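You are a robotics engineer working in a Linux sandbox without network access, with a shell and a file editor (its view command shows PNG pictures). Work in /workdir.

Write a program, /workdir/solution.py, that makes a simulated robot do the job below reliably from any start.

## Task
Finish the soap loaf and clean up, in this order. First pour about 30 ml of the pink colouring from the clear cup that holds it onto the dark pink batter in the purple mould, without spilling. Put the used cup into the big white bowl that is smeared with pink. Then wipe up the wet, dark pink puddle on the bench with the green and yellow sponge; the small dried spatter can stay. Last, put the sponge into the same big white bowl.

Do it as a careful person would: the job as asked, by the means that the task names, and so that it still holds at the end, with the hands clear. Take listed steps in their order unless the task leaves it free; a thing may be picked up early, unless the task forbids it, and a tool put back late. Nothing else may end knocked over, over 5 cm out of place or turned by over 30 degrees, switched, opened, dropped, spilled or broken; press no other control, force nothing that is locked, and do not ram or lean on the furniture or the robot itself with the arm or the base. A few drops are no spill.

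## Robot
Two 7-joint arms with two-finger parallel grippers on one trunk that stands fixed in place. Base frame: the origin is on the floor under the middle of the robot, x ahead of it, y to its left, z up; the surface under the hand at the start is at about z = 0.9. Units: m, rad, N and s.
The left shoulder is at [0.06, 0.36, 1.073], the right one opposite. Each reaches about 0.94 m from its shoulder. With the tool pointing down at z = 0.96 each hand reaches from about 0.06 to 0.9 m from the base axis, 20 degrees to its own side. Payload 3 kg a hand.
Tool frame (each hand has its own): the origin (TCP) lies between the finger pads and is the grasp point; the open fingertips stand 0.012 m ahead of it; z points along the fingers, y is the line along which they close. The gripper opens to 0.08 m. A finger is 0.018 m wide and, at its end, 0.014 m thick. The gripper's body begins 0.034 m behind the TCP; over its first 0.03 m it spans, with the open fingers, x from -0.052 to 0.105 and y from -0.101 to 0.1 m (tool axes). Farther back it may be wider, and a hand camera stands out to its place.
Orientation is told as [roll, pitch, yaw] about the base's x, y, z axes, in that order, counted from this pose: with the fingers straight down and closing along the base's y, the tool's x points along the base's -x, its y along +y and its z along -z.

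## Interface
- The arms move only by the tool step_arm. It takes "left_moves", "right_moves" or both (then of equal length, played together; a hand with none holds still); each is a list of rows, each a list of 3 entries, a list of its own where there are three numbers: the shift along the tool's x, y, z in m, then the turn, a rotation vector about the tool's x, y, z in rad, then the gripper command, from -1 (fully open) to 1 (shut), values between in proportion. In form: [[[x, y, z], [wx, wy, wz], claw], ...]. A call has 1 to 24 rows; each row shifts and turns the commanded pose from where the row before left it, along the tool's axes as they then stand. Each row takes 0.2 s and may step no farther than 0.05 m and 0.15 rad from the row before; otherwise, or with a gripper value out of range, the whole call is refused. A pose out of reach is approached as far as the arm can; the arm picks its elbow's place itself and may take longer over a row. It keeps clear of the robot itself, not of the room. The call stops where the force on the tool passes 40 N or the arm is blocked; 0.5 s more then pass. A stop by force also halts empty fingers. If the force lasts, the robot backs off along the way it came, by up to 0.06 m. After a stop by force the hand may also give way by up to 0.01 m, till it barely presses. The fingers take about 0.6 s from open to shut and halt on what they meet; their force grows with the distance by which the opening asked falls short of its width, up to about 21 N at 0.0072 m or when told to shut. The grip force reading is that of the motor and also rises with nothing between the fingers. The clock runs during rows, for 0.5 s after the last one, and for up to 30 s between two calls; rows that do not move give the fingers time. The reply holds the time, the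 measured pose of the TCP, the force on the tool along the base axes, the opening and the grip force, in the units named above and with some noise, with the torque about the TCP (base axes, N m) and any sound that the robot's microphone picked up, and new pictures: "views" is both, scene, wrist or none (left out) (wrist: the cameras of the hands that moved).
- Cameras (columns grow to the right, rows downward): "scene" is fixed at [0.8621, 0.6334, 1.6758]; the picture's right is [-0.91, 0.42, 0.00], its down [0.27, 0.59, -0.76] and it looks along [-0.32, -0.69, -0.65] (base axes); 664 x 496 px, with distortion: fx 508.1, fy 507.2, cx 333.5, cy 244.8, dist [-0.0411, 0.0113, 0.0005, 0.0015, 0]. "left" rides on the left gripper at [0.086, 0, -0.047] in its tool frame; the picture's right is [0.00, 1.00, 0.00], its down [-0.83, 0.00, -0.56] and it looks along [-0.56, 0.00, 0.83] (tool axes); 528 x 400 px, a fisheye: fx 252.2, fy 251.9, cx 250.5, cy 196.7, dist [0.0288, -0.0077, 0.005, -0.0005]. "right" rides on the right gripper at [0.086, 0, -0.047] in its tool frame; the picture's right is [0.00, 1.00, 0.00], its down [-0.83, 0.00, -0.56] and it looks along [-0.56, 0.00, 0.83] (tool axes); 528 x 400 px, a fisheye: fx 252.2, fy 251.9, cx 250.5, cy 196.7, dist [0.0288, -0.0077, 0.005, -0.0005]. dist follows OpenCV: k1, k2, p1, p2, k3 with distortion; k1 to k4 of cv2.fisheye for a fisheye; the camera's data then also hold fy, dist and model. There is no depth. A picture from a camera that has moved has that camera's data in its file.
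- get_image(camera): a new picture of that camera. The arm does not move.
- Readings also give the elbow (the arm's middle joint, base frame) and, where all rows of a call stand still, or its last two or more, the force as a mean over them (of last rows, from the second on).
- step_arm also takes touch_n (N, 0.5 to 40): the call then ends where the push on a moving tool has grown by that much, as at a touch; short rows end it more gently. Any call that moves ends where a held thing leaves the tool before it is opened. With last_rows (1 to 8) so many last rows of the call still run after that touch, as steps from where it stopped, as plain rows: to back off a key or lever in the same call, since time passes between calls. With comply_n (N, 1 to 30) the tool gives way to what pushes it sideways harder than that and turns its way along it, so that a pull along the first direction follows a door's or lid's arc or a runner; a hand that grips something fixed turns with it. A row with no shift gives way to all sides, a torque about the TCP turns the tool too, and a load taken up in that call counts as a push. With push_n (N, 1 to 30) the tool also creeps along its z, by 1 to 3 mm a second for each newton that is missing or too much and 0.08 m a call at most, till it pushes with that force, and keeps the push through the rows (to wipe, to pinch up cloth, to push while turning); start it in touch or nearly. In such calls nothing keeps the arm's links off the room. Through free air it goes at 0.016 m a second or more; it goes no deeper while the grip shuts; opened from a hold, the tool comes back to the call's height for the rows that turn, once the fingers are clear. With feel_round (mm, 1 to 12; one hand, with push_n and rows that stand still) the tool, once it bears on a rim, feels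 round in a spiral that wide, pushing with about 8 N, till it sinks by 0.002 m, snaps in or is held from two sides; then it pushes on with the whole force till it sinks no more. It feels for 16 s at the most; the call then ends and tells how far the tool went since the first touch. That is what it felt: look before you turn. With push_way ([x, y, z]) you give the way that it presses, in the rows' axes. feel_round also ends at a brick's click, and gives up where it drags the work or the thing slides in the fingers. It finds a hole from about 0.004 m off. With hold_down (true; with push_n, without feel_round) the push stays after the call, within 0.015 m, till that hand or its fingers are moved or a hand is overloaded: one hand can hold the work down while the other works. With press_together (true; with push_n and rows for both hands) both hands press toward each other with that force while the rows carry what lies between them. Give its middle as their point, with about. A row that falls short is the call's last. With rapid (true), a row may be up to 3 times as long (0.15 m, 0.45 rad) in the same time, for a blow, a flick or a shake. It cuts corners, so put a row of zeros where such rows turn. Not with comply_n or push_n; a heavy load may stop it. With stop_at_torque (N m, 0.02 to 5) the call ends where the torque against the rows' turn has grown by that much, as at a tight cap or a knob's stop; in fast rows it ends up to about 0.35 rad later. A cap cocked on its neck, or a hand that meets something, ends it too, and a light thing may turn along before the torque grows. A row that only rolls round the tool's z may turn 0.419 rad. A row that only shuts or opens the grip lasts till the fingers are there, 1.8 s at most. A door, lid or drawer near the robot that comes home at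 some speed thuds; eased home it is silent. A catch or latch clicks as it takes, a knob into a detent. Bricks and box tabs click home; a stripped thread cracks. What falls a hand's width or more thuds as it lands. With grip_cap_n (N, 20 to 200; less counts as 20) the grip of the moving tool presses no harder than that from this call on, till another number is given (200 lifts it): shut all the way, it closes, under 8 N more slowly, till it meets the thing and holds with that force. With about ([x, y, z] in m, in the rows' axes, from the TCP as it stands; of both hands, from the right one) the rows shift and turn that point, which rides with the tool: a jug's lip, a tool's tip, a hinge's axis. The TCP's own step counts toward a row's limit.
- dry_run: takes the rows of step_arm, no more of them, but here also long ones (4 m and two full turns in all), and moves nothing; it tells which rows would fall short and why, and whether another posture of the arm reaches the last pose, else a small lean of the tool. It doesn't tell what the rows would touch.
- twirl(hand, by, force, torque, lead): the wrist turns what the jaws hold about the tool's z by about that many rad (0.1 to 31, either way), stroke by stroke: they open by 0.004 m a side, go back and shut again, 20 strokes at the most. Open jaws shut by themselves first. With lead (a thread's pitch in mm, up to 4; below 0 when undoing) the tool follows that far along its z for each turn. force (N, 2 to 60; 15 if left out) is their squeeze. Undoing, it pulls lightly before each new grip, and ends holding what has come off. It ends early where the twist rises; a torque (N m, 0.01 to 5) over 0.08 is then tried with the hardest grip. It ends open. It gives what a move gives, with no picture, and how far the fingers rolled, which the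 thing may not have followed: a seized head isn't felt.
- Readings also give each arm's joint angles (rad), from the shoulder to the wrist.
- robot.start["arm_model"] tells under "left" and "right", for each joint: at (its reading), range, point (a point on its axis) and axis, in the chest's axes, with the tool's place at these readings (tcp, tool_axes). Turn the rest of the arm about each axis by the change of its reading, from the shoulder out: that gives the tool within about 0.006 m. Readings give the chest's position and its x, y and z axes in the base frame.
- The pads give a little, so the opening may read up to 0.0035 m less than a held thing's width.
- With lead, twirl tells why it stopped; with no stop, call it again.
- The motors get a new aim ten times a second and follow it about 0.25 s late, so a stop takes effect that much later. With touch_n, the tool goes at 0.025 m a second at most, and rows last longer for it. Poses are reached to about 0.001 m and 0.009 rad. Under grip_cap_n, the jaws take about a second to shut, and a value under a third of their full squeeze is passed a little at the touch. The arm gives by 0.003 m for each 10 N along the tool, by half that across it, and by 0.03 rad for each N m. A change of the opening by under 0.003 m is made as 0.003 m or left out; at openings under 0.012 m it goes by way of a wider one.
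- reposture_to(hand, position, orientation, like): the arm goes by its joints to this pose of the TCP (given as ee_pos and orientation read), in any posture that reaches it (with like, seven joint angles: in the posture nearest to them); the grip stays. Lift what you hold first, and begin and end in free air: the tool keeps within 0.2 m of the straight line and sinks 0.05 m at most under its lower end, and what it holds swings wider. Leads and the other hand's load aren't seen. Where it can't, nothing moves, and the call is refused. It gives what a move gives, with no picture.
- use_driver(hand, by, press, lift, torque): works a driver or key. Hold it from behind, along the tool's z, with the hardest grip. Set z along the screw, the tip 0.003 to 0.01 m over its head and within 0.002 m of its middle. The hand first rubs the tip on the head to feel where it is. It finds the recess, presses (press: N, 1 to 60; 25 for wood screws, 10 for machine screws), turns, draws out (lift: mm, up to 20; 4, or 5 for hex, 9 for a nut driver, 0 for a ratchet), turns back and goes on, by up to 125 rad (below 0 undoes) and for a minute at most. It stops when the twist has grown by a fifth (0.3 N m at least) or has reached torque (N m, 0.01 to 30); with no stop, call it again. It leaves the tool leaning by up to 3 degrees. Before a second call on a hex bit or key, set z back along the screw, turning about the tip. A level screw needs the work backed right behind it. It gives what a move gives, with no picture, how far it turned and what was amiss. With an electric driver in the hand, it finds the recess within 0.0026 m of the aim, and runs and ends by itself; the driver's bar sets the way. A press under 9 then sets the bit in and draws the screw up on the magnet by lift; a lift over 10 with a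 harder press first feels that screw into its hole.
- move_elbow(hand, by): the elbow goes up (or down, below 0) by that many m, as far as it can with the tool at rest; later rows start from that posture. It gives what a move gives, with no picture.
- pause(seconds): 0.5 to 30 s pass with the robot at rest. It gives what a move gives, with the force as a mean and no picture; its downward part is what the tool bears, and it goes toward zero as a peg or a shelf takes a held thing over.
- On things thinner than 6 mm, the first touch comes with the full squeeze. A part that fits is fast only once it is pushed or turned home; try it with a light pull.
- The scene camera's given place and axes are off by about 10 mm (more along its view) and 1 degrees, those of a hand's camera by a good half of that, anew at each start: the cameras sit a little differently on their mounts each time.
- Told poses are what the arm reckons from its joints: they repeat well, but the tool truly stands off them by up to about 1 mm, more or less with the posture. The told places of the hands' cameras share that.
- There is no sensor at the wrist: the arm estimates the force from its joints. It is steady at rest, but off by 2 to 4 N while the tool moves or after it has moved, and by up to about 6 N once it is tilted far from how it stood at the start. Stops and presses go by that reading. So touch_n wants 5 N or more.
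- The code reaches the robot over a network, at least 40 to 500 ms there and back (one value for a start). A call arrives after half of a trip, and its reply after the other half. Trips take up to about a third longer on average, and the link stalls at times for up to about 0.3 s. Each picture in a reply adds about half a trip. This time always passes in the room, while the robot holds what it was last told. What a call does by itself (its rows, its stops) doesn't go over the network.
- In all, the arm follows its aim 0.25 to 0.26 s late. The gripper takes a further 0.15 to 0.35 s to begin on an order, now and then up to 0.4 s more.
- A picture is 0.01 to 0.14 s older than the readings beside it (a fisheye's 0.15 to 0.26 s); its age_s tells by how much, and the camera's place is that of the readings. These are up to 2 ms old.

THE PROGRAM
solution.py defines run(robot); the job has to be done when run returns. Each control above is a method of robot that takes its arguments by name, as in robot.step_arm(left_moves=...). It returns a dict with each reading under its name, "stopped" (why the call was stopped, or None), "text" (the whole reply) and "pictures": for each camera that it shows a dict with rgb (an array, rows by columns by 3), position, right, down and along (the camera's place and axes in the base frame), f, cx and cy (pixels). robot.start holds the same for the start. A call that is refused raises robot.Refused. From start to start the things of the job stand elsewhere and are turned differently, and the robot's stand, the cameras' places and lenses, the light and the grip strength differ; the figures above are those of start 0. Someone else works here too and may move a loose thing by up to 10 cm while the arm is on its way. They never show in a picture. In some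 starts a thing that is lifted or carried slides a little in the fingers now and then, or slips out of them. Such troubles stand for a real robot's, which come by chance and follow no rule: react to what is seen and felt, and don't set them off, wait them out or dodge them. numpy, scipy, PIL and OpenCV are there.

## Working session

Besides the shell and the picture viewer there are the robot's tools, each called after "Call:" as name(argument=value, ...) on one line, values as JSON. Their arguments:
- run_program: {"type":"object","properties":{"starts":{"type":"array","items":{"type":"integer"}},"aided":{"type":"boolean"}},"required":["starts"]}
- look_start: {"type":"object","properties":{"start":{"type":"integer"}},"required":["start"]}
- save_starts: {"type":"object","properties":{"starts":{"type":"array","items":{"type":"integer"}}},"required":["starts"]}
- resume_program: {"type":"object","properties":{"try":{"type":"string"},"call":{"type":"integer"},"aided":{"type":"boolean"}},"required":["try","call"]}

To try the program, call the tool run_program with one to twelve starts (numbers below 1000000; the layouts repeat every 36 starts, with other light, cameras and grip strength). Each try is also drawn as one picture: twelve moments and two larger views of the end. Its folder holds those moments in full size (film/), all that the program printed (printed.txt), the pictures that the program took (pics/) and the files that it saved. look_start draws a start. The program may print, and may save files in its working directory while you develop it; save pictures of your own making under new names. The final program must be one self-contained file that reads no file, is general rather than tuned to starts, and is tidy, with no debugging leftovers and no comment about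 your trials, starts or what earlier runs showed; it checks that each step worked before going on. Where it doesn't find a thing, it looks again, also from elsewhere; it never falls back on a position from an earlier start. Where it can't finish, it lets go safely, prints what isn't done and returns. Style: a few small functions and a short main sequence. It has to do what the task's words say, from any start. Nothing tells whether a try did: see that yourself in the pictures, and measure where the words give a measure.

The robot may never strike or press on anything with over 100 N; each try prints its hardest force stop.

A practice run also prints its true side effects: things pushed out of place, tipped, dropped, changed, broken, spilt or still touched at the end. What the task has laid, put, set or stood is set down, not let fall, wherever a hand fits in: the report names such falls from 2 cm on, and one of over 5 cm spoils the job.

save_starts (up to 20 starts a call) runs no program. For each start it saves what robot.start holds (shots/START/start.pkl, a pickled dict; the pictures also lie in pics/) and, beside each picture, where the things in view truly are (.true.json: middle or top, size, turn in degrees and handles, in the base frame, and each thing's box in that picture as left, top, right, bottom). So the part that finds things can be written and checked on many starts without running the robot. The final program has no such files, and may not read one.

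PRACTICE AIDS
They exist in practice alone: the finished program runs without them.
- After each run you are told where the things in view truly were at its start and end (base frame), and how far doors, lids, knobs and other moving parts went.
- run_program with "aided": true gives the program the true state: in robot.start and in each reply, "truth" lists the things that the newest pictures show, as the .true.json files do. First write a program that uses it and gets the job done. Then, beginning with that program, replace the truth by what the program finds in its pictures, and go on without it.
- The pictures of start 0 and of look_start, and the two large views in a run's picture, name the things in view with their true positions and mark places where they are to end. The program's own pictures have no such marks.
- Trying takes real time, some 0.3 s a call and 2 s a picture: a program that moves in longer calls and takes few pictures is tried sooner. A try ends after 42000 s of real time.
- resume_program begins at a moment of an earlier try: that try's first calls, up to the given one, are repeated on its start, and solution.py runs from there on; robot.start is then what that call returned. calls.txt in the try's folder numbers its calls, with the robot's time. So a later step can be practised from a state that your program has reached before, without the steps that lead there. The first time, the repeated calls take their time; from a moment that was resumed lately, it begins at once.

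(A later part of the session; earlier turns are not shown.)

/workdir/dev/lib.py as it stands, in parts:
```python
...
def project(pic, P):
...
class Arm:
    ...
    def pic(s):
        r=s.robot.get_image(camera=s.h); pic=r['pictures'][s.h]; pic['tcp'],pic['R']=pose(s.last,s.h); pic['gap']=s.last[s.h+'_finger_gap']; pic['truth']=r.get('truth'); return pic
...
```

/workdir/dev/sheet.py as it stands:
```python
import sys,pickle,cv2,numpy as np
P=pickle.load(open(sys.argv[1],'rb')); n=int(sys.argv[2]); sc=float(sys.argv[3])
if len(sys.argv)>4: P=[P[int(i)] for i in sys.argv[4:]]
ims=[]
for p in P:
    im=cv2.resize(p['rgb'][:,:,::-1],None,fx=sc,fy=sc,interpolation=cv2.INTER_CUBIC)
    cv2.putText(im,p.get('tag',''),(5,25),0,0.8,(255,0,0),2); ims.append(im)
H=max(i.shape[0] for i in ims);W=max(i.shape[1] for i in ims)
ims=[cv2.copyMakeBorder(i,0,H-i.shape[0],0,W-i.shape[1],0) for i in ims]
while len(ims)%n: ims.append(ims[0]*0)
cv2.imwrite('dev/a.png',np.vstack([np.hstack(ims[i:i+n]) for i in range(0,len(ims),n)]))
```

Call:
run_program(starts=[3,4], aided=true)

```text
start 3: the program ran to its end; ended at 64 s after 39 calls; force stops 0; side effects: sponge was laid on the spill, not wiped over it; picture: runs/005_start3/film.png
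truly, at the start (base frame, m): colour cup middle [0.447, -0.286, 0.939], turned -67.0 degrees; purple soap mould middle [0.892, -0.067, 0.943], turned -94.0 degrees; batter bowl middle [0.797, 0.139, 0.962], turned -96.0 degrees; sponge middle [0.36, -0.077, 0.916]; jar lid middle [0.714, -0.335, 0.983], turned -90.0 degrees; jar lid middle [0.725, -0.399, 1.009], turned -90.0 degrees; bottle cap middle [0.811, -0.305, 1.057], turned 0.0 degrees; gold mica jar middle [0.725, -0.399, 0.995], turned -90.0 degrees; blender button middle [0.738, 0.295, 0.953], slid to -0.0 (shut 0.0, open 0.002); jar lid middle [0.726, -0.398, 0.973], turned 80.0 degrees; stick blender middle [0.699, 0.301, 0.925], turned 79.0 degrees; sugar jar middle [0.714, -0.335, 0.943], turned -90.0 degrees; jar lid middle [0.888, 0.25, 1.047], turned -120.0 degrees; brown measuring spoon middle [0.761, 0.25, 0.908], turned -154.0 degrees; steel measuring spoon middle [0.749, 0.262, 0.906], turned -167.0 degrees; jar lid middle [0.781, -0.413, 0.993], turned -88.0 degrees
truly, at the end (base frame, m): colour cup middle [0.448, -0.286, 0.939], turned -67.0 degrees; purple soap mould middle [0.892, -0.067, 0.943], turned -94.0 degrees; batter bowl middle [0.797, 0.139, 0.962], turned -96.0 degrees; sponge middle [0.36, -0.077, 0.916]; jar lid middle [0.714, -0.335, 0.983], turned -90.0 degrees; sugar jar middle [0.714, -0.335, 0.943], turned -90.0 degrees; jar lid middle [0.725, -0.399, 1.009], turned -90.0 degrees; gold mica jar middle [0.725, -0.399, 0.995], turned -90.0 degrees; jar lid middle [0.726, -0.398, 0.973], turned 80.0 degrees; black spatula middle [0.37, -0.548, 0.905], turned -90.0 degrees; umber oxide jar middle [0.726, -0.398, 0.938], turned 80.0 degrees; batter scoop middle [0.778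, -0.199, 0.914], turned -1.0 degrees; jar lid middle [0.727, -0.467, 0.973], turned -125.0 degrees; jar lid middle [0.78, -0.357, 0.951], turned -162.0 degrees; green oxide jar middle [0.727, -0.467, 0.938], turned -125.0 degrees; batter jug middle [0.415, 0.62, 0.98], turned -70.0 degrees
truly, parts that move: blender button slides from 0 (shut) to 2 (open) mm: -0 at the start, -0 to -0 on the way, -0 at the end; scoop release wire turns from 0 (shut) to 2 (open) degrees: -0 at the start, -0 to -0 on the way, -0 at the end; mister head slides from 0 (shut) to 7 (open) mm: -0 at the start, -0 to -0 on the way, -0 at the end; pump head slides from 0 (shut) to 7 (open) mm: -0 at the start, -0 to -0 on the way, -0 at the end
2  1.0694] err mm [ 0.2 -0.2 -0.2] ang 0.0026 F [0.3, 2.1, 1.4] gap 0.0708 t 35.2
   54 cup ([0.874, -0.057, 1.051], 54, -70.0) in tool [-0.0004  0.      0.0305] q [0.801, 0.757, -0.56, 1.475, 0.099, 0.098, -2.78]
right go [ 0.8477 -0.0594  1.0713] err mm [ 0.6 -0.1 -0.9] ang 0.0024 F [0.7, 1.1, 2.3] gap 0.0708 t 37.0
   58 cup ([0.874, -0.057, 1.054], 58, -71.0) in tool [-0.0003  0.0001  0.0306] q [0.838, 0.775, -0.609, 1.506, 0.096, 0.003, -2.745]
right go [ 0.8458 -0.0596  1.073 ] err mm [ 0.5  0.2 -0.5] ang 0.0021 F [1.0, 2.0, 0.1] gap 0.0708 t 38.9
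   62 cup ([0.873, -0.057, 1.058], 62, -73.0) in tool [-0.0002  0.0003  0.0305] q [0.881, 0.801, -0.667, 1.532, 0.103, -0.086, -2.71]
right go [ 0.8438 -0.0598  1.0746] err mm [ 0.5  0.2 -0.8] ang 0.0047 F [0.6, 0.8, 2.5] gap 0.0708 t 40.6
   66 cup ([0.872, -0.057, 1.061], 66, -74.0) in tool [-0.0003  0.0003  0.0306] q [0.922, 0.834, -0.724, 1.553, 0.122, -0.173, -2.683]
   66+3s cup ([0.872, -0.057, 1.061], 66, -74.0) in tool [-0.0003  0.0003  0.0306] q [0.922, 0.834, -0.724, 1.553, 0.122, -0.173, -2.683]
right go [ 0.8546 -0.0587  1.062 ] err mm [ 0.  -0.3 -0.8] ang 0.0036 F [1.3, 1.0, 2.2] gap 0.0708 t 48.0
   back40 cup ([0.874, -0.057, 1.038], 40, -66.0) in tool [-0.     -0.0001  0.0303] q [0.682, 0.763, -0.428, 1.295, 0.129, 0.464, -2.873]
right go [ 0.857  -0.0585  1.0761] err mm [ 0.2 -0.2 -0.6] ang 0.0034 F [2.2, 1.6, 0.2] gap 0.0708 t 50.0
right go [ 0.7078 -0.0584  1.117 ] err mm [ 0.8 -0.3 -0.6] ang 0.0027 F [1.3, 2.0, 1.2] gap 0.0708 t 52.8
   upright cup ([0.709, -0.059, 1.086], 0, -61.0) in tool [0.0003 0.0003 0.0304] q [0.66, 0.567, -0.332, 1.173, 0.176, 1.426, -2.892]
right go [ 0.447 -0.286  1.008] err mm [ 1.3 -0.4  0.4] ang 0.0026 F [1.8, 1.2, 0.6] gap 0.0708 t 57.7
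STOPPED stopped in row 4 (right hand): the force on the tool changed by as much as was asked; the commanded pose now lies on the row's line, as far along as the tool got ["stopped in row 4 (right hand): the force on the tool changed by as much as was asked; the commanded pose now lies on the row's line, as far along as the tool got"]
right go [ 0.447 -0.286  0.969] err mm [ 0.8 -0.2  1. ] ang 0.0043 F [1.0, -0.6, 1.1] gap 0.0708 t 60.3
right grip -1.0 gap 0.0801 force 0.0 [1.0, -0.7, 1.2]
right go [ 0.447 -0.286  1.058] err mm [-0.8 -0.2 -0.1] ang 0.0000 F [-1.3, 0.3, 0.1] gap 0.0801 t 64.0
   after cup ([0.448, -0.286, 0.939], 0, -67.0) in tool [ 0.0018 -0.0007  0.1189] q [0.616, -0.497, -0.403, 2.567, -0.22, 1.051, -2.77]

start 4: the program ran to its end; ended at 67 s after 39 calls; force stops 0; side effects: sponge was laid on the spill, not wiped over it; picture: runs/005_start4/film.png
truly, at the start (base frame, m): colour cup middle [0.475, -0.233, 0.939], turned 139.0 degrees; purple soap mould middle [0.843, 0.033, 0.943], turned -94.0 degrees; batter bowl middle [0.747, 0.239, 0.962], turned -96.0 degrees; sponge middle [0.299, 0.092, 0.916]; bottle cap middle [0.761, -0.205, 1.057], turned 0.0 degrees; jar lid middle [0.675, -0.299, 1.009], turned -90.0 degrees; jar lid middle [0.664, -0.235, 0.983], turned -90.0 degrees; blender button middle [0.688, 0.395, 0.953], slid to -0.0 (shut 0.0, open 0.002); gold mica jar middle [0.675, -0.299, 0.995], turned -90.0 degrees; jar lid middle [0.838, 0.35, 1.047], turned -120.0 degrees; stick blender middle [0.649, 0.401, 0.925], turned 79.0 degrees; jar lid middle [0.676, -0.298, 0.973], turned 80.0 degrees; brown measuring spoon middle [0.711, 0.35, 0.908], turned -154.0 degrees; steel measuring spoon middle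 [0.699, 0.362, 0.906], turned -167.0 degrees; bottle cap middle [0.691, -0.469, 1.093], turned -60.0 degrees; jar lid middle [0.731, -0.313, 0.993], turned -88.0 degrees
truly, at the end (base frame, m): colour cup middle [0.476, -0.233, 0.939], turned 139.0 degrees; purple soap mould middle [0.843, 0.033, 0.943], turned -94.0 degrees; batter bowl middle [0.747, 0.239, 0.962], turned -96.0 degrees; sponge middle [0.299, 0.092, 0.916]; jar lid middle [0.664, -0.235, 0.983], turned -90.0 degrees; jar lid middle [0.675, -0.299, 1.009], turned -90.0 degrees; gold mica jar middle [0.675, -0.299, 0.995], turned -90.0 degrees; sugar jar middle [0.664, -0.235, 0.943], turned -90.0 degrees; jar lid middle [0.676, -0.298, 0.973], turned 80.0 degrees; umber oxide jar middle [0.676, -0.298, 0.938], turned 80.0 degrees; jar lid middle [0.677, -0.367, 0.973], turned -125.0 degrees; green oxide jar middle [0.677, -0.367, 0.938], turned -125.0 degrees; jar lid middle [0.731, -0.313, 0.993], turned -88.0 degrees; jar lid middle [0.73, -0.257, 0.951], turned -162.0 degrees; bottle cap middle [0.761, -0.205, 1.057], turned 0.0 degrees; white mica jar middle [0.73, -0.257, 0.927], turned -162.0 degrees
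truly, parts that move: blender button slides from 0 (shut) to 2 (open) mm: -0 at the start, -0 to -0 on the way, -0 at the end; scoop release wire turns from 0 (shut) to 2 (open) degrees: -0 at the start, -0 to -0 on the way, -0 at the end; mister head slides from 0 (shut) to 7 (open) mm: -0 at the start, -0 to -0 on the way, -0 at the end; pump head slides from 0 (shut) to 7 (open) mm: -0 at the start, -0 to -0 on the way, -0 at the end
 go [0.8005 0.0408 1.0694] err mm [-0.3  0.4 -0.4] ang 0.0043 F [1.3, 1.9, -1.4] gap 0.0683 t 35.8
   54 cup ([0.825, 0.044, 1.05], 54, 130.0) in tool [-0.0006 -0.0002  0.0314] q [0.951, 0.75, -0.604, 1.456, -0.251, 0.188, -2.353]
right go [0.7987 0.0406 1.0713] err mm [-0.1 -0.3 -1. ] ang 0.0053 F [0.1, 2.1, -1.2] gap 0.0683 t 37.7
   58 cup ([0.825, 0.044, 1.053], 58, 127.0) in tool [-0.0005 -0.0009  0.0318] q [1.023, 0.782, -0.712, 1.492, -0.279, 0.096, -2.265]
right go [0.7968 0.0404 1.073 ] err mm [-0.   1.  -0.7] ang 0.0064 F [1.1, 2.8, -1.4] gap 0.0683 t 39.8
   62 cup ([0.824, 0.044, 1.057], 62, 124.0) in tool [-0.0006  0.0002  0.0313] q [1.101, 0.829, -0.829, 1.518, -0.291, 0.021, -2.187]
right go [0.7948 0.0402 1.0746] err mm [ 0.1  0.8 -1. ] ang 0.0069 F [2.7, 1.2, 0.2] gap 0.0683 t 41.7
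   66 cup ([0.823, 0.044, 1.061], 66, 121.0) in tool [-0.      0.      0.0309] q [1.176, 0.899, -0.953, 1.546, -0.271, -0.066, -2.103]
   66+3s cup ([0.823, 0.044, 1.061], 66, 121.0) in tool [-0.      0.      0.0309] q [1.176, 0.899, -0.953, 1.546, -0.271, -0.066, -2.103]
right go [0.8056 0.0413 1.062 ] err mm [-0.5  0.1 -1. ] ang 0.0055 F [0.1, 2.3, -1.9] gap 0.0683 t 49.4
   back40 cup ([0.825, 0.044, 1.037], 40, 137.0) in tool [-0.0001 -0.0006  0.0313] q [0.773, 0.747, -0.365, 1.285, -0.119, 0.511, -2.58]
right go [0.808  0.0415 1.0761] err mm [-0.   0.8 -0.5] ang 0.0060 F [1.1, 0.4, -1.5] gap 0.0683 t 51.6
right go [0.6588 0.0416 1.117 ] err mm [ 0.3  0.3 -0.3] ang 0.0058 F [0.4, 0.1, -1.5] gap 0.0683 t 54.5
   upright cup ([0.659, 0.043, 1.085], 0, 145.0) in tool [ 0.0001 -0.0012  0.0317] q [0.712, 0.59, -0.185, 1.115, 0.099, 1.449, -2.7]
right go [ 0.475 -0.233  1.008] err mm [ 0.7  0.5 -1. ] ang 0.0047 F [0.9, 0.2, -1.3] gap 0.0683 t 59.5
STOPPED stopped in row 4 (right hand): the force on the tool changed by as much as was asked; the commanded pose now lies on the row's line, as far along as the tool got ["stopped in row 4 (right hand): the force on the tool changed by as much as was asked; the commanded pose now lies on the row's line, as far along as the tool got"]
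right go [ 0.475 -0.233  0.969] err mm [1.2 0.  1.7] ang 0.0046 F [1.7, -0.2, 0.4] gap 0.0683 t 62.1
right grip -1.0 gap 0.0799 force 0.1 [1.6, -0.4, 0.2]
right go [ 0.475 -0.233  1.058] err mm [-0.7  0.8  0.3] ang 0.0000 F [2.4, 0.6, -1.8] gap 0.0799 t 66.3
   after cup ([0.476, -0.233, 0.939], 0, 139.0) in tool [0.0019 0.0006 0.1193] q [0.609, -0.344, -0.295, 2.456, -0.117, 1.021, -2.752]
```

```bash
cd /workdir; head -14 runs/005_start3/printed.txt | cut -c1-230; head -14 runs/005_start4/printed.txt | cut -c1-230; python3 dev/sheet.py runs/005_start3/e.pkl 4 0.95
```

```text
left go [0.4  0.4  1.25] err mm [-0.2  0.   0.1] ang 0.0045 F [1.4, -2.6, -0.2] gap 0.0801 t 2.2
right go [ 0.447 -0.286  1.058] err mm [ 0.1  0.4 -0.4] ang 0.0040 F [-2.0, 0.3, 1.2] gap 0.0801 t 5.7
right go [ 0.447 -0.286  1.058] err mm [ 0.5  0.  -0.5] ang 0.0006 F [0.1, 0.8, 1.0] gap 0.0801 t 9.2
   above180 cup ([0.447, -0.286, 0.939], 0, -67.0) in tool [-0.0005 -0.      0.1185] q [0.634, -0.497, -0.421, 2.566, -0.227, 1.047, -2.768]
right go [ 0.447 -0.286  1.003] err mm [ 0.3 -0.4 -0.2] ang 0.0006 F [0.4, -0.7, 0.4] gap 0.0801 t 10.6
right go [ 0.447 -0.286  0.97 ] err mm [-0.3  0.  -0.3] ang 0.0006 F [-0.8, -0.5, 0.2] gap 0.0801 t 12.6
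right grip 1.0 gap 0.0708 force 19.8 [-0.9, -0.4, 0.2]
right go [ 0.447 -0.286  0.998] err mm [-0.1 -0.2 -0.3] ang 0.0021 F [-0.3, 0.6, -0.7] gap 0.0708 t 16.8
right go [ 0.447 -0.286  1.128] err mm [-0.1  0.   1.2] ang 0.0006 F [-1.1, -1.4, 0.2] gap 0.0708 t 18.8
   lifted cup ([0.447, -0.286, 1.098], 0, -67.0) in tool [0.0001 0.     0.0312] q [0.635, -0.557, -0.38, 2.426, -0.209, 1.246, -2.766]
right go [ 0.7078 -0.0584  1.132 ] err mm [ 0.2 -0.3  0.1] ang 0.0029 F [-1.7, 0.9, 0.1] gap 0.0708 t 23.4
right go [ 0.857  -0.0585  1.0911] err mm [ 0.5 -0.3  0. ] ang 0.0035 F [2.0, -0.8, 1.0] gap 0.0708 t 26.5
   30 cup ([0.872, -0.057, 1.064], 30, -64.0) in tool [-0.0009 -0.0003  0.0308] q [0.588, 0.819, -0.358, 1.007, 0.148, 0.845, -2.908]
right go [ 0.8546 -0.0587  1.062 ] err mm [ 0.3 -0.1  0.1] ang 0.0054 F [1.2, 0.1, 2.1] gap 0.0708 t 29.3
left go [0.4  0.4  1.25] err mm [-0.8 -0.2  0. ] ang 0.0041 F [0.0, 0.6, 0.9] gap 0.0799 t 1.9
right go [ 0.475 -0.233  1.058] err mm [ 0.2 -0.2  0.2] ang 0.0045 F [0.9, 1.1, 0.0] gap 0.0799 t 5.5
right go [ 0.475 -0.233  1.058] err mm [0.2 0.1 0.1] ang 0.0041 F [1.0, -0.3, -0.3] gap 0.0799 t 9.0
   above180 cup ([0.475, -0.233, 0.939], 0, 139.0) in tool [0.000e+00 1.000e-04 1.191e-01] q [0.63, -0.342, -0.318, 2.454, -0.122, 1.021, -2.751]
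right go [ 0.475 -0.233  1.003] err mm [0.2 0.1 0. ] ang 0.0040 F [1.0, 0.7, -0.1] gap 0.0799 t 10.5
right go [ 0.475 -0.233  0.97 ] err mm [0.  0.  0.7] ang 0.0040 F [0.9, 0.2, -0.1] gap 0.0799 t 12.6
right grip 1.0 gap 0.0683 force 23.7 [0.5, -0.1, 0.6]
right go [ 0.475 -0.233  0.998] err mm [0.1 0.  0.2] ang 0.0030 F [0.2, 0.5, -2.6] gap 0.0683 t 16.7
right go [ 0.475 -0.233  1.128] err mm [-0.2  0.4  1. ] ang 0.0030 F [0.0, -1.1, -2.4] gap 0.0683 t 18.9
   lifted cup ([0.475, -0.232, 1.097], 0, 139.0) in tool [ 0.0003 -0.0006  0.032 ] q [0.623, -0.401, -0.288, 2.32, -0.117, 1.213, -2.744]
right go [0.6588 0.0416 1.132 ] err mm [-0.2  0.6  0.3] ang 0.0048 F [0.1, 0.0, -1.9] gap 0.0683 t 23.5
right go [0.808  0.0415 1.0911] err mm [ 0.1  0.4 -0.7] ang 0.0019 F [0.4, 1.5, -1.6] gap 0.0683 t 26.6
   30 cup ([0.823, 0.044, 1.063], 30, 140.0) in tool [-0.0007 -0.0007  0.0312] q [0.696, 0.812, -0.297, 1.0, -0.003, 0.871, -2.7]
right go [0.8056 0.0413 1.062 ] err mm [-0.1  0.  -0.1] ang 0.0024 F [1.4, 1.8, -1.0] gap 0.0683 t 29.6
```

View /workdir/dev/a.png

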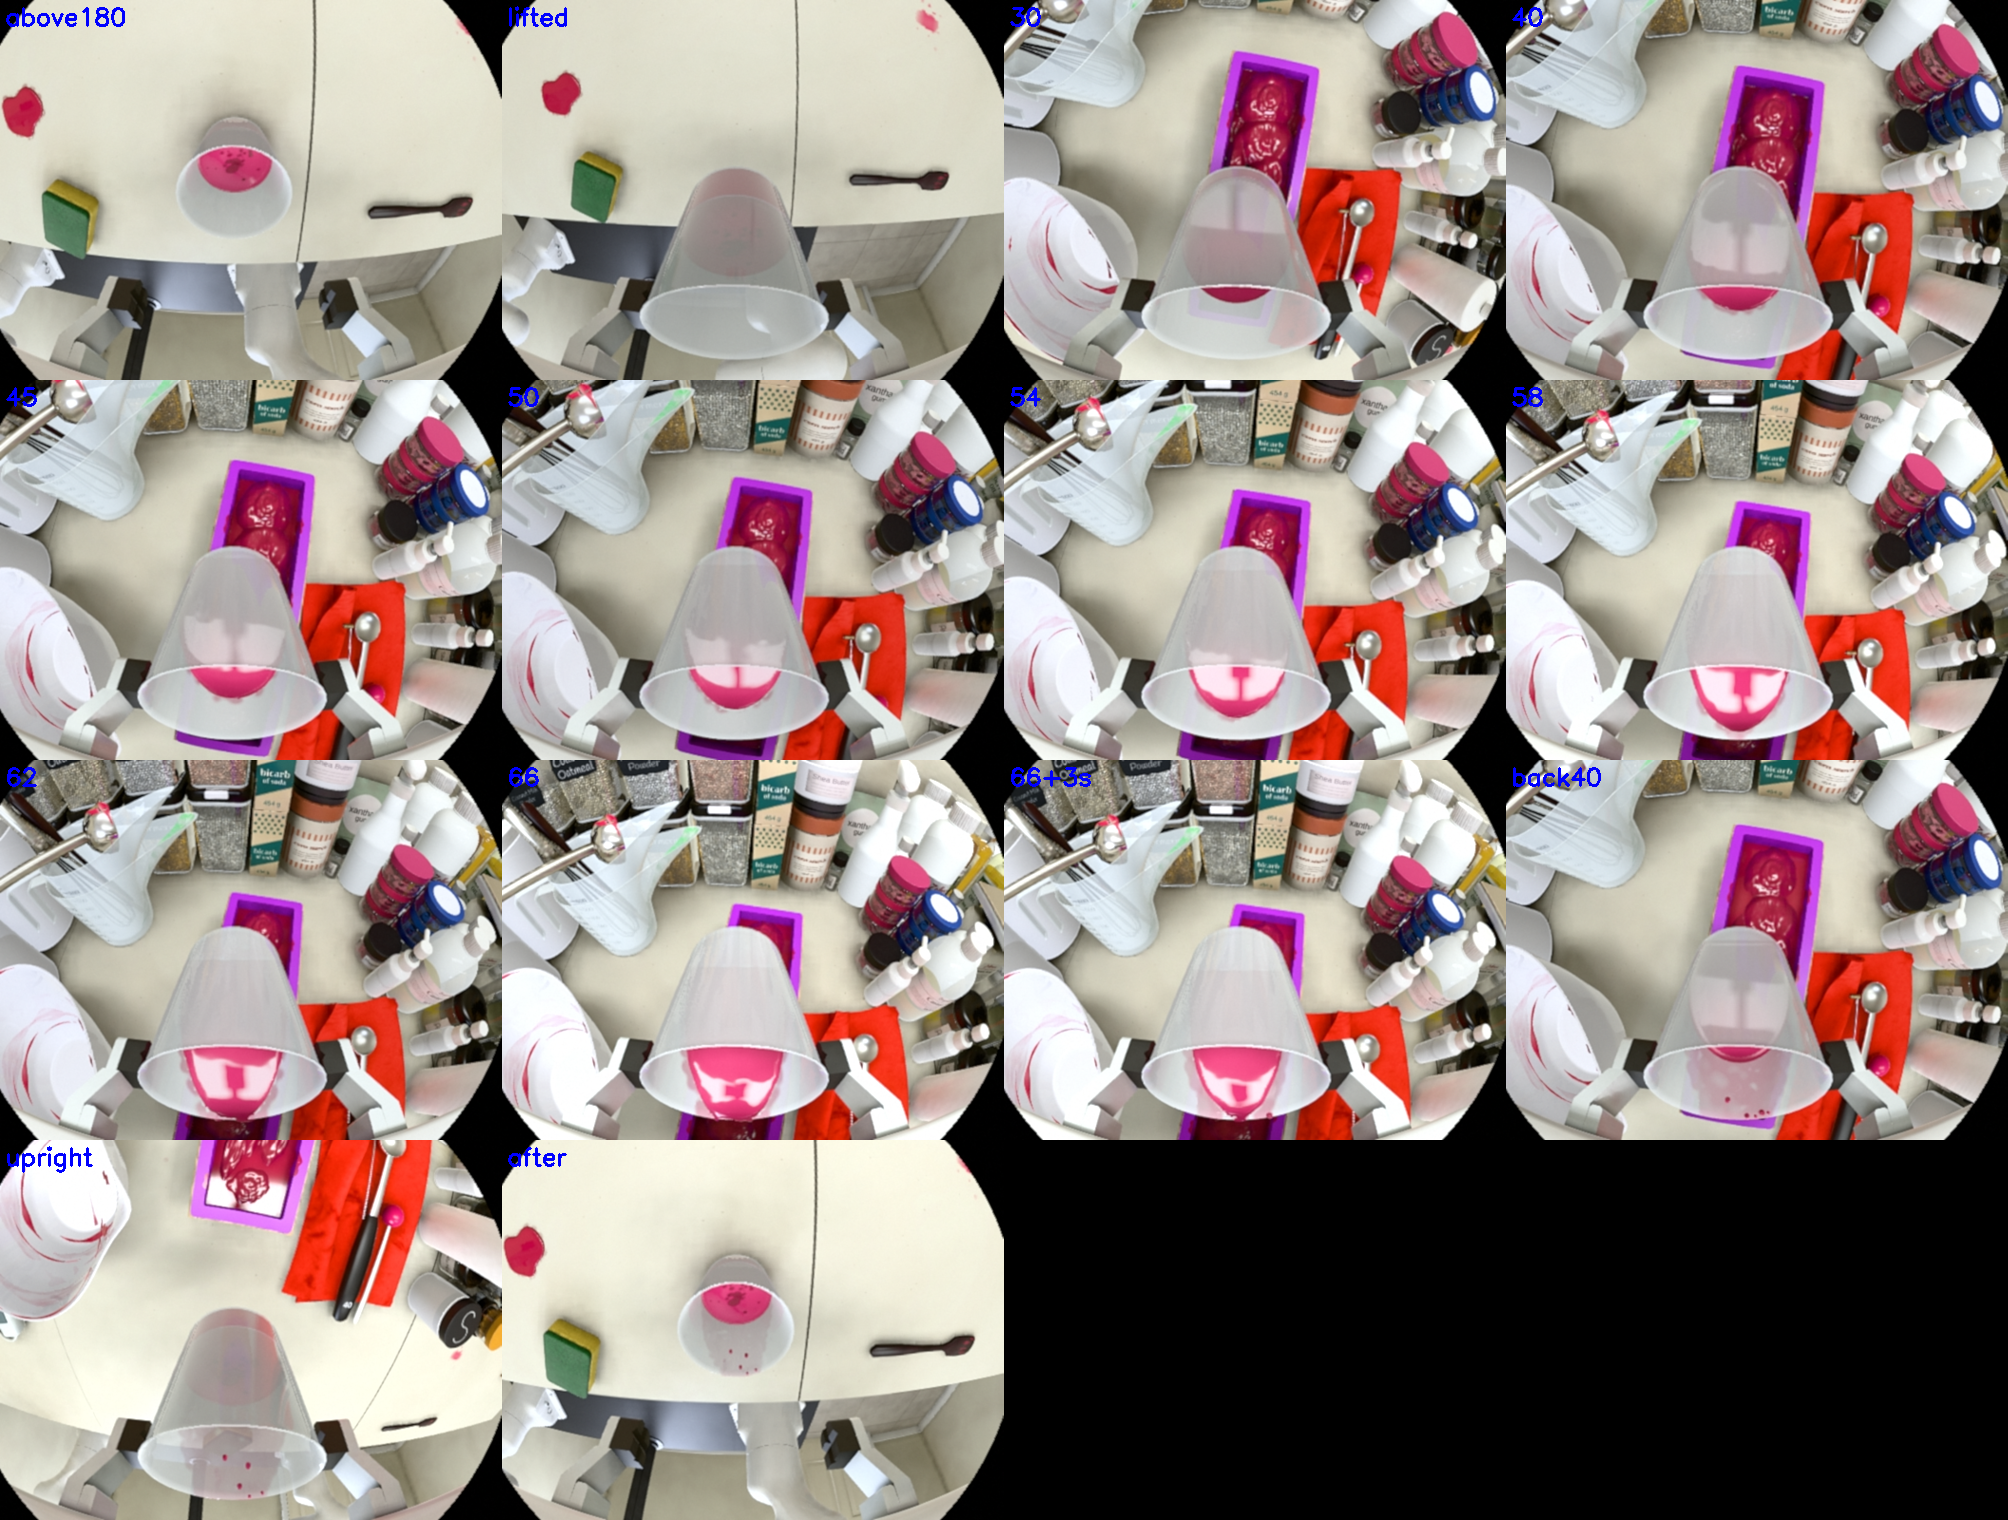

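```bash
cd /workdir && cat > dev/ortho.py <<'E'
import sys; sys.path.insert(0,'dev')
from lib import *
def ortho(pic,c,z,half,res):
    n=int(2*half/res); g=(np.arange(n)-n/2+.5)*res
    X,Y=np.meshgrid(c[0]-g,c[1]-g,indexing='ij')
    uv=project(pic,np.stack([X,Y,np.full_like(X,z)],-1)).astype(np.float32)
    return cv2.remap(pic['rgb'],uv[...,0],uv[...,1],cv2.INTER_CUBIC)
def grid(im,res,step=0.01):
    im=im.copy(); n=im.shape[0]
    for k in range(1,20):
        cv2.circle(im,(n//2,n//2),int(round(k*step/res)),(0,160,0) if k%5 else (0,0,255),1)
    return im
if __name__=='__main__':
    P=pickle.load(open('runs/003_start3/e1.pkl','rb'))
    def st(im):
        return np.clip((im.astype(float)-170)*3,0,255).astype(np.uint8)
    ims=[grid(st(ortho(P[i],[0.795,0.122],z,0.125,0.0004)),0.0004) for i in (5,6) for z in (0.907,0.92,1.025)]
    cv2.imwrite('dev/a.png',np.vstack([np.hstack(ims[:3]),np.hstack(ims[3:])])[:,:,::-1])
    P2=pickle.load(open('runs/005_start3/e.pkl','rb'))
    ims=[cv2.resize(P[0]['rgb'][270:400,30:500],None,fx=4,fy=4,interpolation=cv2.INTER_CUBIC),cv2.resize(P2[1]['rgb'][270:400,30:500],None,fx=4,fy=4,interpolation=cv2.INTER_CUBIC)]
    cv2.imwrite('dev/b.png',np.vstack(ims)[:,:,::-1])
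E
python3 dev/ortho.py
```

```text
(no output)
```

View /workdir/dev/a.png

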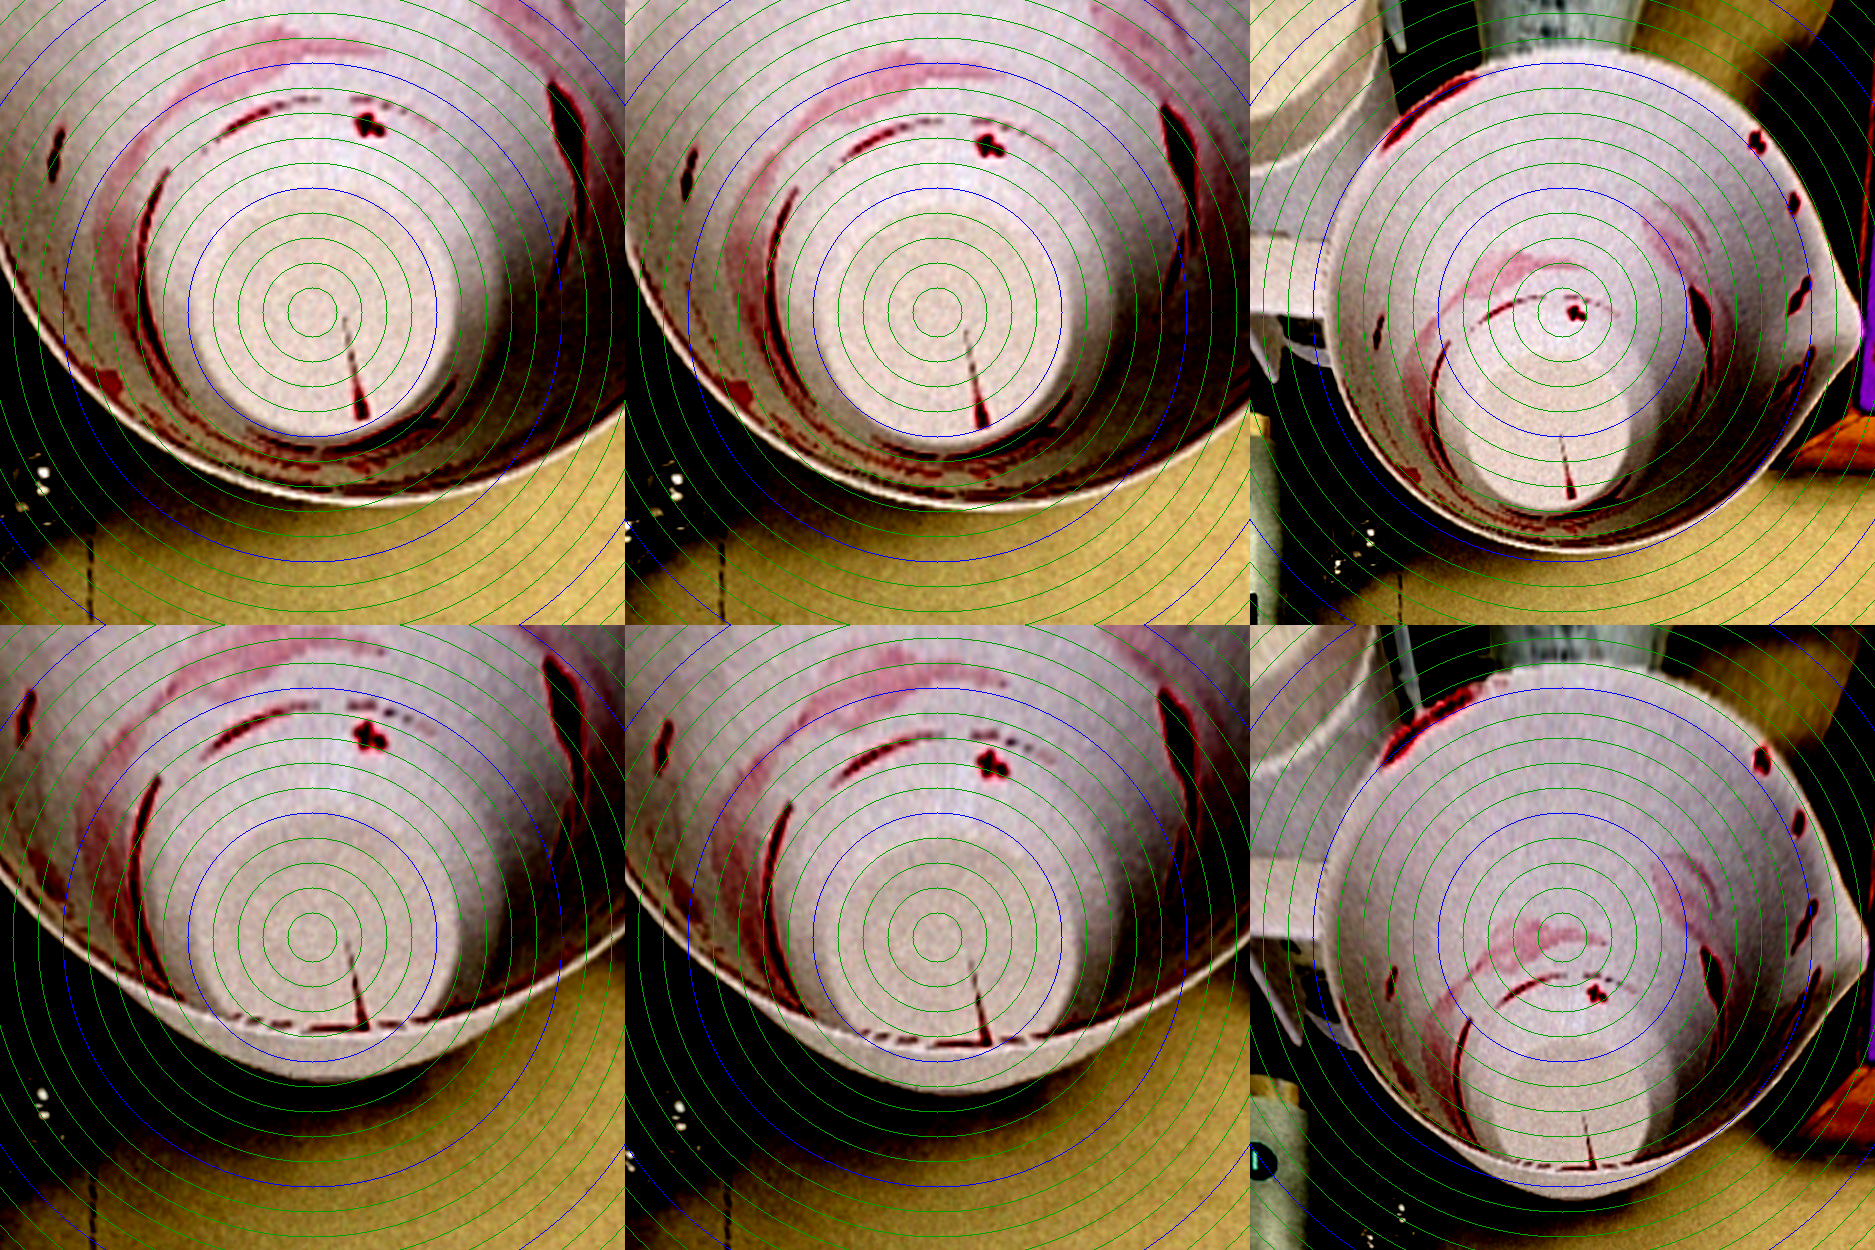

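View /workdir/dev/b.png

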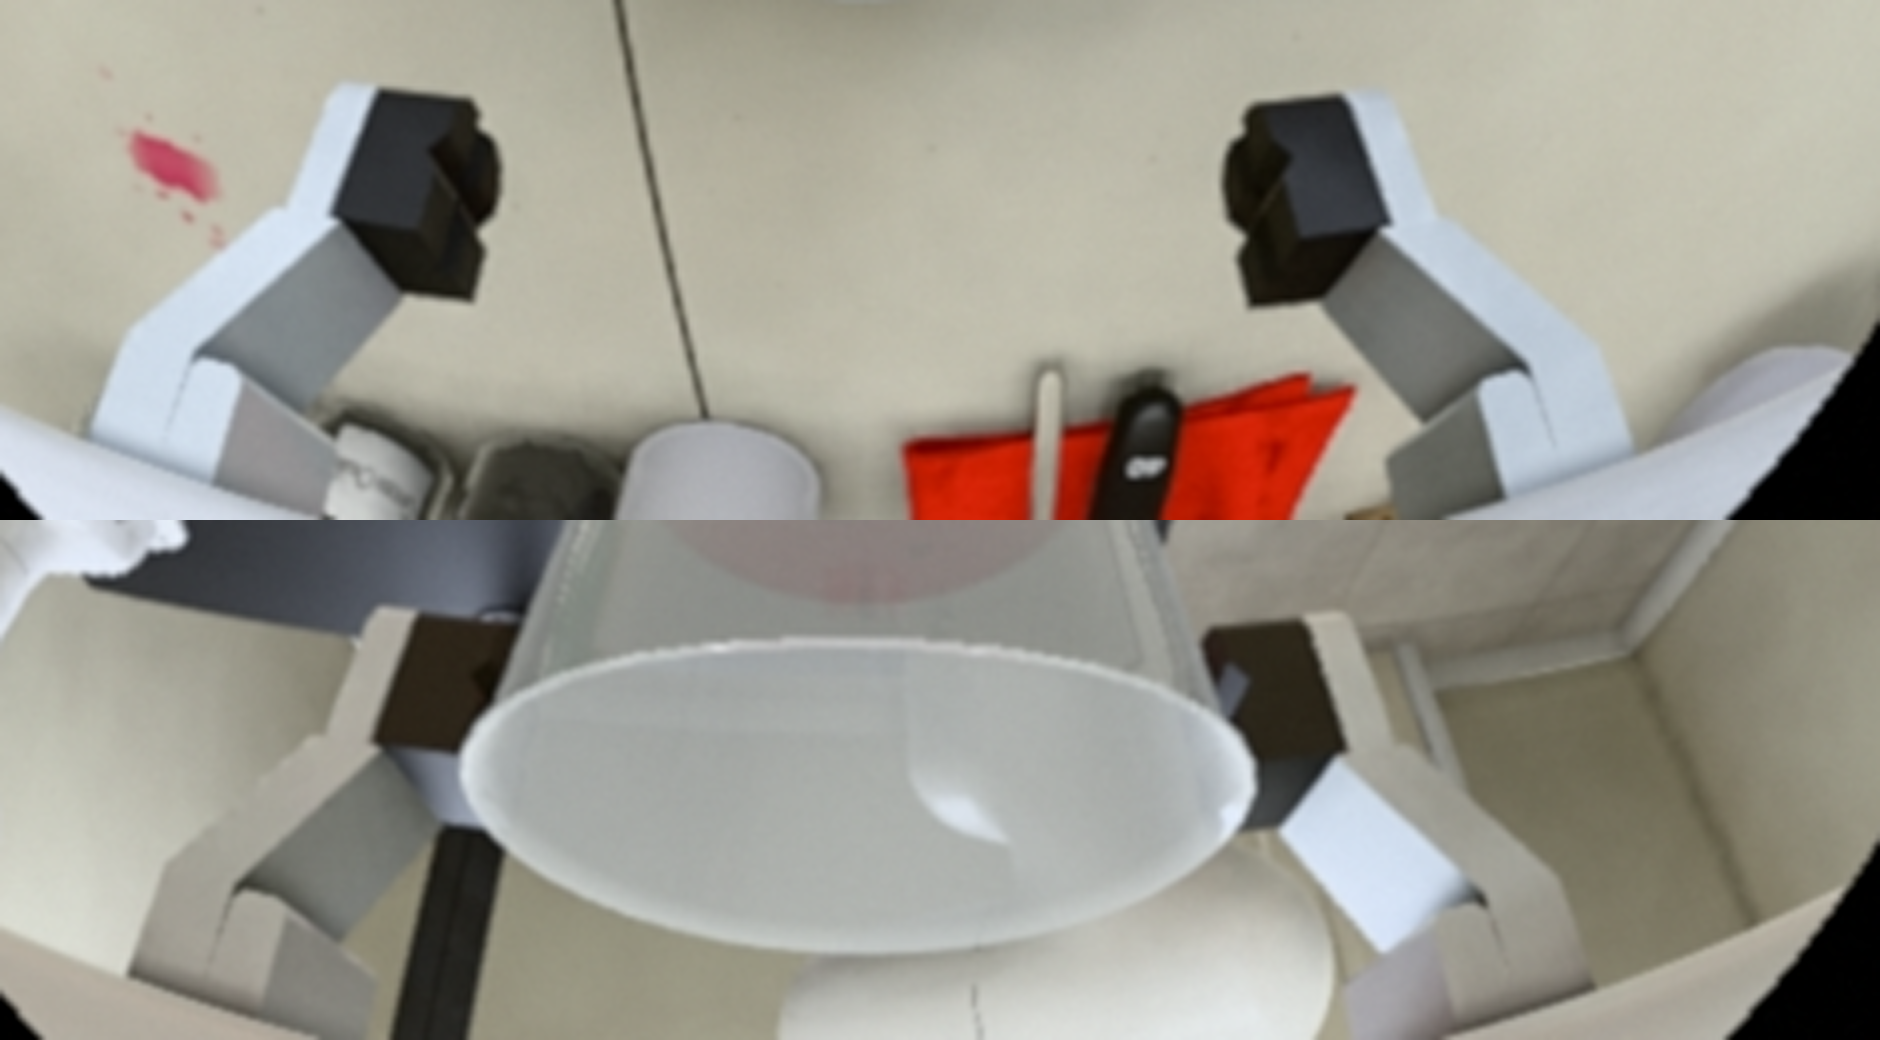

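```bash
cd /workdir && python3 - <<'E'
import json,pickle,glob,numpy as np
T={}
def add(things):
    b=[t for t in things if t['name']=='purple soap mould']
    if not b: return
    o=np.array(b[0]['centre'][:2])-[0.892,-0.067]
    for t in things:
        c=np.round(np.array(t['centre'])-[*o,0],3)
        if t['name'] in('colour cup','sponge'): continue
        T.setdefault((t['name'],round(c[0]/0.02),round(c[1]/0.02),round(c[2]/0.02)),(c,t.get('size'),t.get('yaw'),t.get('foot_top_z')))
for f in glob.glob('shots/*/pics/*.true.json'): add(json.load(open(f))['things'])
for f in ['runs/003_start3/e1.pkl','runs/005_start3/e.pkl']:
    for p in pickle.load(open(f,'rb')): add(p['truth'])
for k in sorted(T,key=lambda k:k[2]): print(k[0],*T[k])
E
python3 - <<'E'
import sys; sys.path.insert(0,'/workdir/dev')
from ortho import *
P=pickle.load(open('/workdir/runs/003_start3/e1.pkl','rb'))
ims=[grid(ortho(P[i],[0.795,0.122],z,0.3,0.0008),0.0008,0.05) for i in (5,) for z in (1.03,1.07)]
cv2.imwrite('/workdir/dev/a.png',np.hstack(ims)[:,:,::-1])
E
```

```text
bottle cap [ 0.74  -0.569  1.093] [0.03, 0.03, 0.014] -60.0 [1.086, 1.1]
black spatula [ 0.37  -0.548  0.905] [0.206, 0.039, 0.01] -90.0 [0.899, 0.91]
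jar lid [ 0.726 -0.467  0.973] [0.057, 0.057, 0.014] -125.0 [0.966, 0.98]
green oxide jar [ 0.727 -0.467  0.938] [0.056, 0.056, 0.076] -125.0 [0.9, 0.976]
bottle cap [ 0.917 -0.445  1.096] [0.027, 0.027, 0.018] -102.0 [1.087, 1.105]
jar lid [ 0.781 -0.413  0.993] [0.054, 0.054, 0.014] -88.0 [0.986, 1.0]
jar lid [ 0.725 -0.399  1.009] [0.053, 0.053, 0.01] -90.0 [1.004, 1.014]
gold mica jar [ 0.725 -0.399  0.995] [0.052, 0.052, 0.03] -90.0 [0.98, 1.01]
jar lid [ 0.726 -0.398  0.973] [0.058, 0.058, 0.014] 80.0 [0.966, 0.98]
umber oxide jar [ 0.726 -0.398  0.938] [0.057, 0.057, 0.076] 80.0 [0.9, 0.976]
jar lid [ 0.891 -0.387  1.06 ] [0.051, 0.051, 0.01] -90.0 [1.055, 1.065]
jar lid [ 0.89  -0.387  1.06 ] [0.051, 0.051, 0.01] -90.0 [1.055, 1.065]
copper mica jar [ 0.89  -0.387  1.043] [0.05, 0.05, 0.036] -90.0 [1.025, 1.061]
copper mica jar [ 0.891 -0.387  1.043] [0.05, 0.05, 0.036] -90.0 [1.025, 1.061]
jar lid [ 0.78  -0.357  0.951] [0.054, 0.054, 0.014] -162.0 [0.944, 0.958]
jar lid [ 0.714 -0.335  0.983] [0.067, 0.067, 0.014] -90.0 [0.976, 0.99]
sugar jar [ 0.714 -0.335  0.943] [0.066, 0.066, 0.086] -90.0 [0.9, 0.986]
bottle cap [ 0.811 -0.305  1.057] [0.015, 0.015, 0.016] 0.0 [1.049, 1.065]
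lotion base bottle [ 0.811 -0.305  0.981] [0.059, 0.059, 0.162] 0.0 [0.9, 1.061]
mister head [ 0.873 -0.296  1.006] None None None
bottle cap [ 0.81  -0.305  1.057] [0.015, 0.015, 0.016] 0.0 [1.049, 1.065]
lotion base bottle [ 0.81  -0.305  0.981] [0.059, 0.059, 0.162] 0.0 [0.9, 1.061]
small mister [ 0.873 -0.296  0.946] [0.028, 0.028, 0.093] 110.0 [0.9, 0.993]
bottle cap [ 0.953 -0.285  1.036] [0.025, 0.025, 0.017] -98.0 [1.028, 1.045]
pump head [ 0.957 -0.233  1.007] None None None
small pump bottle [ 0.954 -0.231  0.946] [0.032, 0.032, 0.093] -30.0 [0.9, 0.993]
pink ball tool [ 0.732 -0.225  0.917] [0.163, 0.026, 0.026] 2.0 [0.903, 0.93]
batter scoop [ 0.778 -0.199  0.914] [0.239, 0.034, 0.02] -1.0 [0.902, 0.926]
red cloth [ 0.806 -0.196  0.906] None None None
scoop release wire [ 0.848 -0.181  0.918] None None None
purple soap mould [ 0.892 -0.067  0.943] [0.077, 0.246, 0.073] -94.0 [0.907, 0.98]
wooden mould box [ 0.892 -0.067  0.938] [0.081, 0.249, 0.076] -94.0 [0.9, 0.976]
clear pitcher [1.022 0.117 0.985] [0.22, 0.1, 0.161] -52.0 [0.904, 1.066]
batter bowl [0.797 0.139 0.962] [0.263, 0.191, 0.125] -96.0 [0.9, 1.025]
steel swirl stick [1.024 0.137 1.004] [0.214, 0.011, 0.011] 97.0 [0.906, 1.101]
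brown spatula [1.035 0.149 1.015] [0.226, 0.018, 0.011] 104.0 [0.906, 1.124]
blender shaft [0.969 0.168 1.06 ] [0.058, 0.058, 0.215] 168.0 [1.013, 1.107]
jar lid [0.888 0.25  1.047] [0.113, 0.112, 0.016] -120.0 [1.039, 1.055]
brown measuring spoon [0.761 0.25  0.908] [0.114, 0.027, 0.015] -154.0 [0.9, 0.916]
soy wax jar [0.887 0.25  0.976] [0.111, 0.111, 0.152] -120.0 [0.9, 1.051]
steel measuring spoon [0.749 0.262 0.906] [0.11, 0.021, 0.012] -167.0 [0.9, 0.912]
recipe note [0.999 0.262 1.101] None None None
jar lid [1.005 0.278 1.092] [0.113, 0.112, 0.016] -120.0 [1.084, 1.1]
blender button [0.738 0.295 0.953] None None None
stick blender [0.699 0.301 0.925] [0.054, 0.054, 0.22] 79.0 [0.889, 0.961]
black pen [0.997 0.303 1.105] [0.125, 0.01, 0.012] -8.0 [1.098, 1.113]
loofah soap [0.935 0.332 0.995] [0.05, 0.05, 0.021] -90.0 [0.985, 1.006]
small mixing cup [0.777 0.363 0.928] [0.054, 0.051, 0.055] -90.0 [0.9, 0.955]
thermometer button [0.708 0.377 0.932] None None None
infrared thermometer [0.659 0.39  0.916] [0.1, 0.132, 0.032] -78.0 [0.9, 0.932]
batter jug [0.415 0.62  0.98 ] [0.213, 0.133, 0.16] -70.0 [0.9, 1.06]
```

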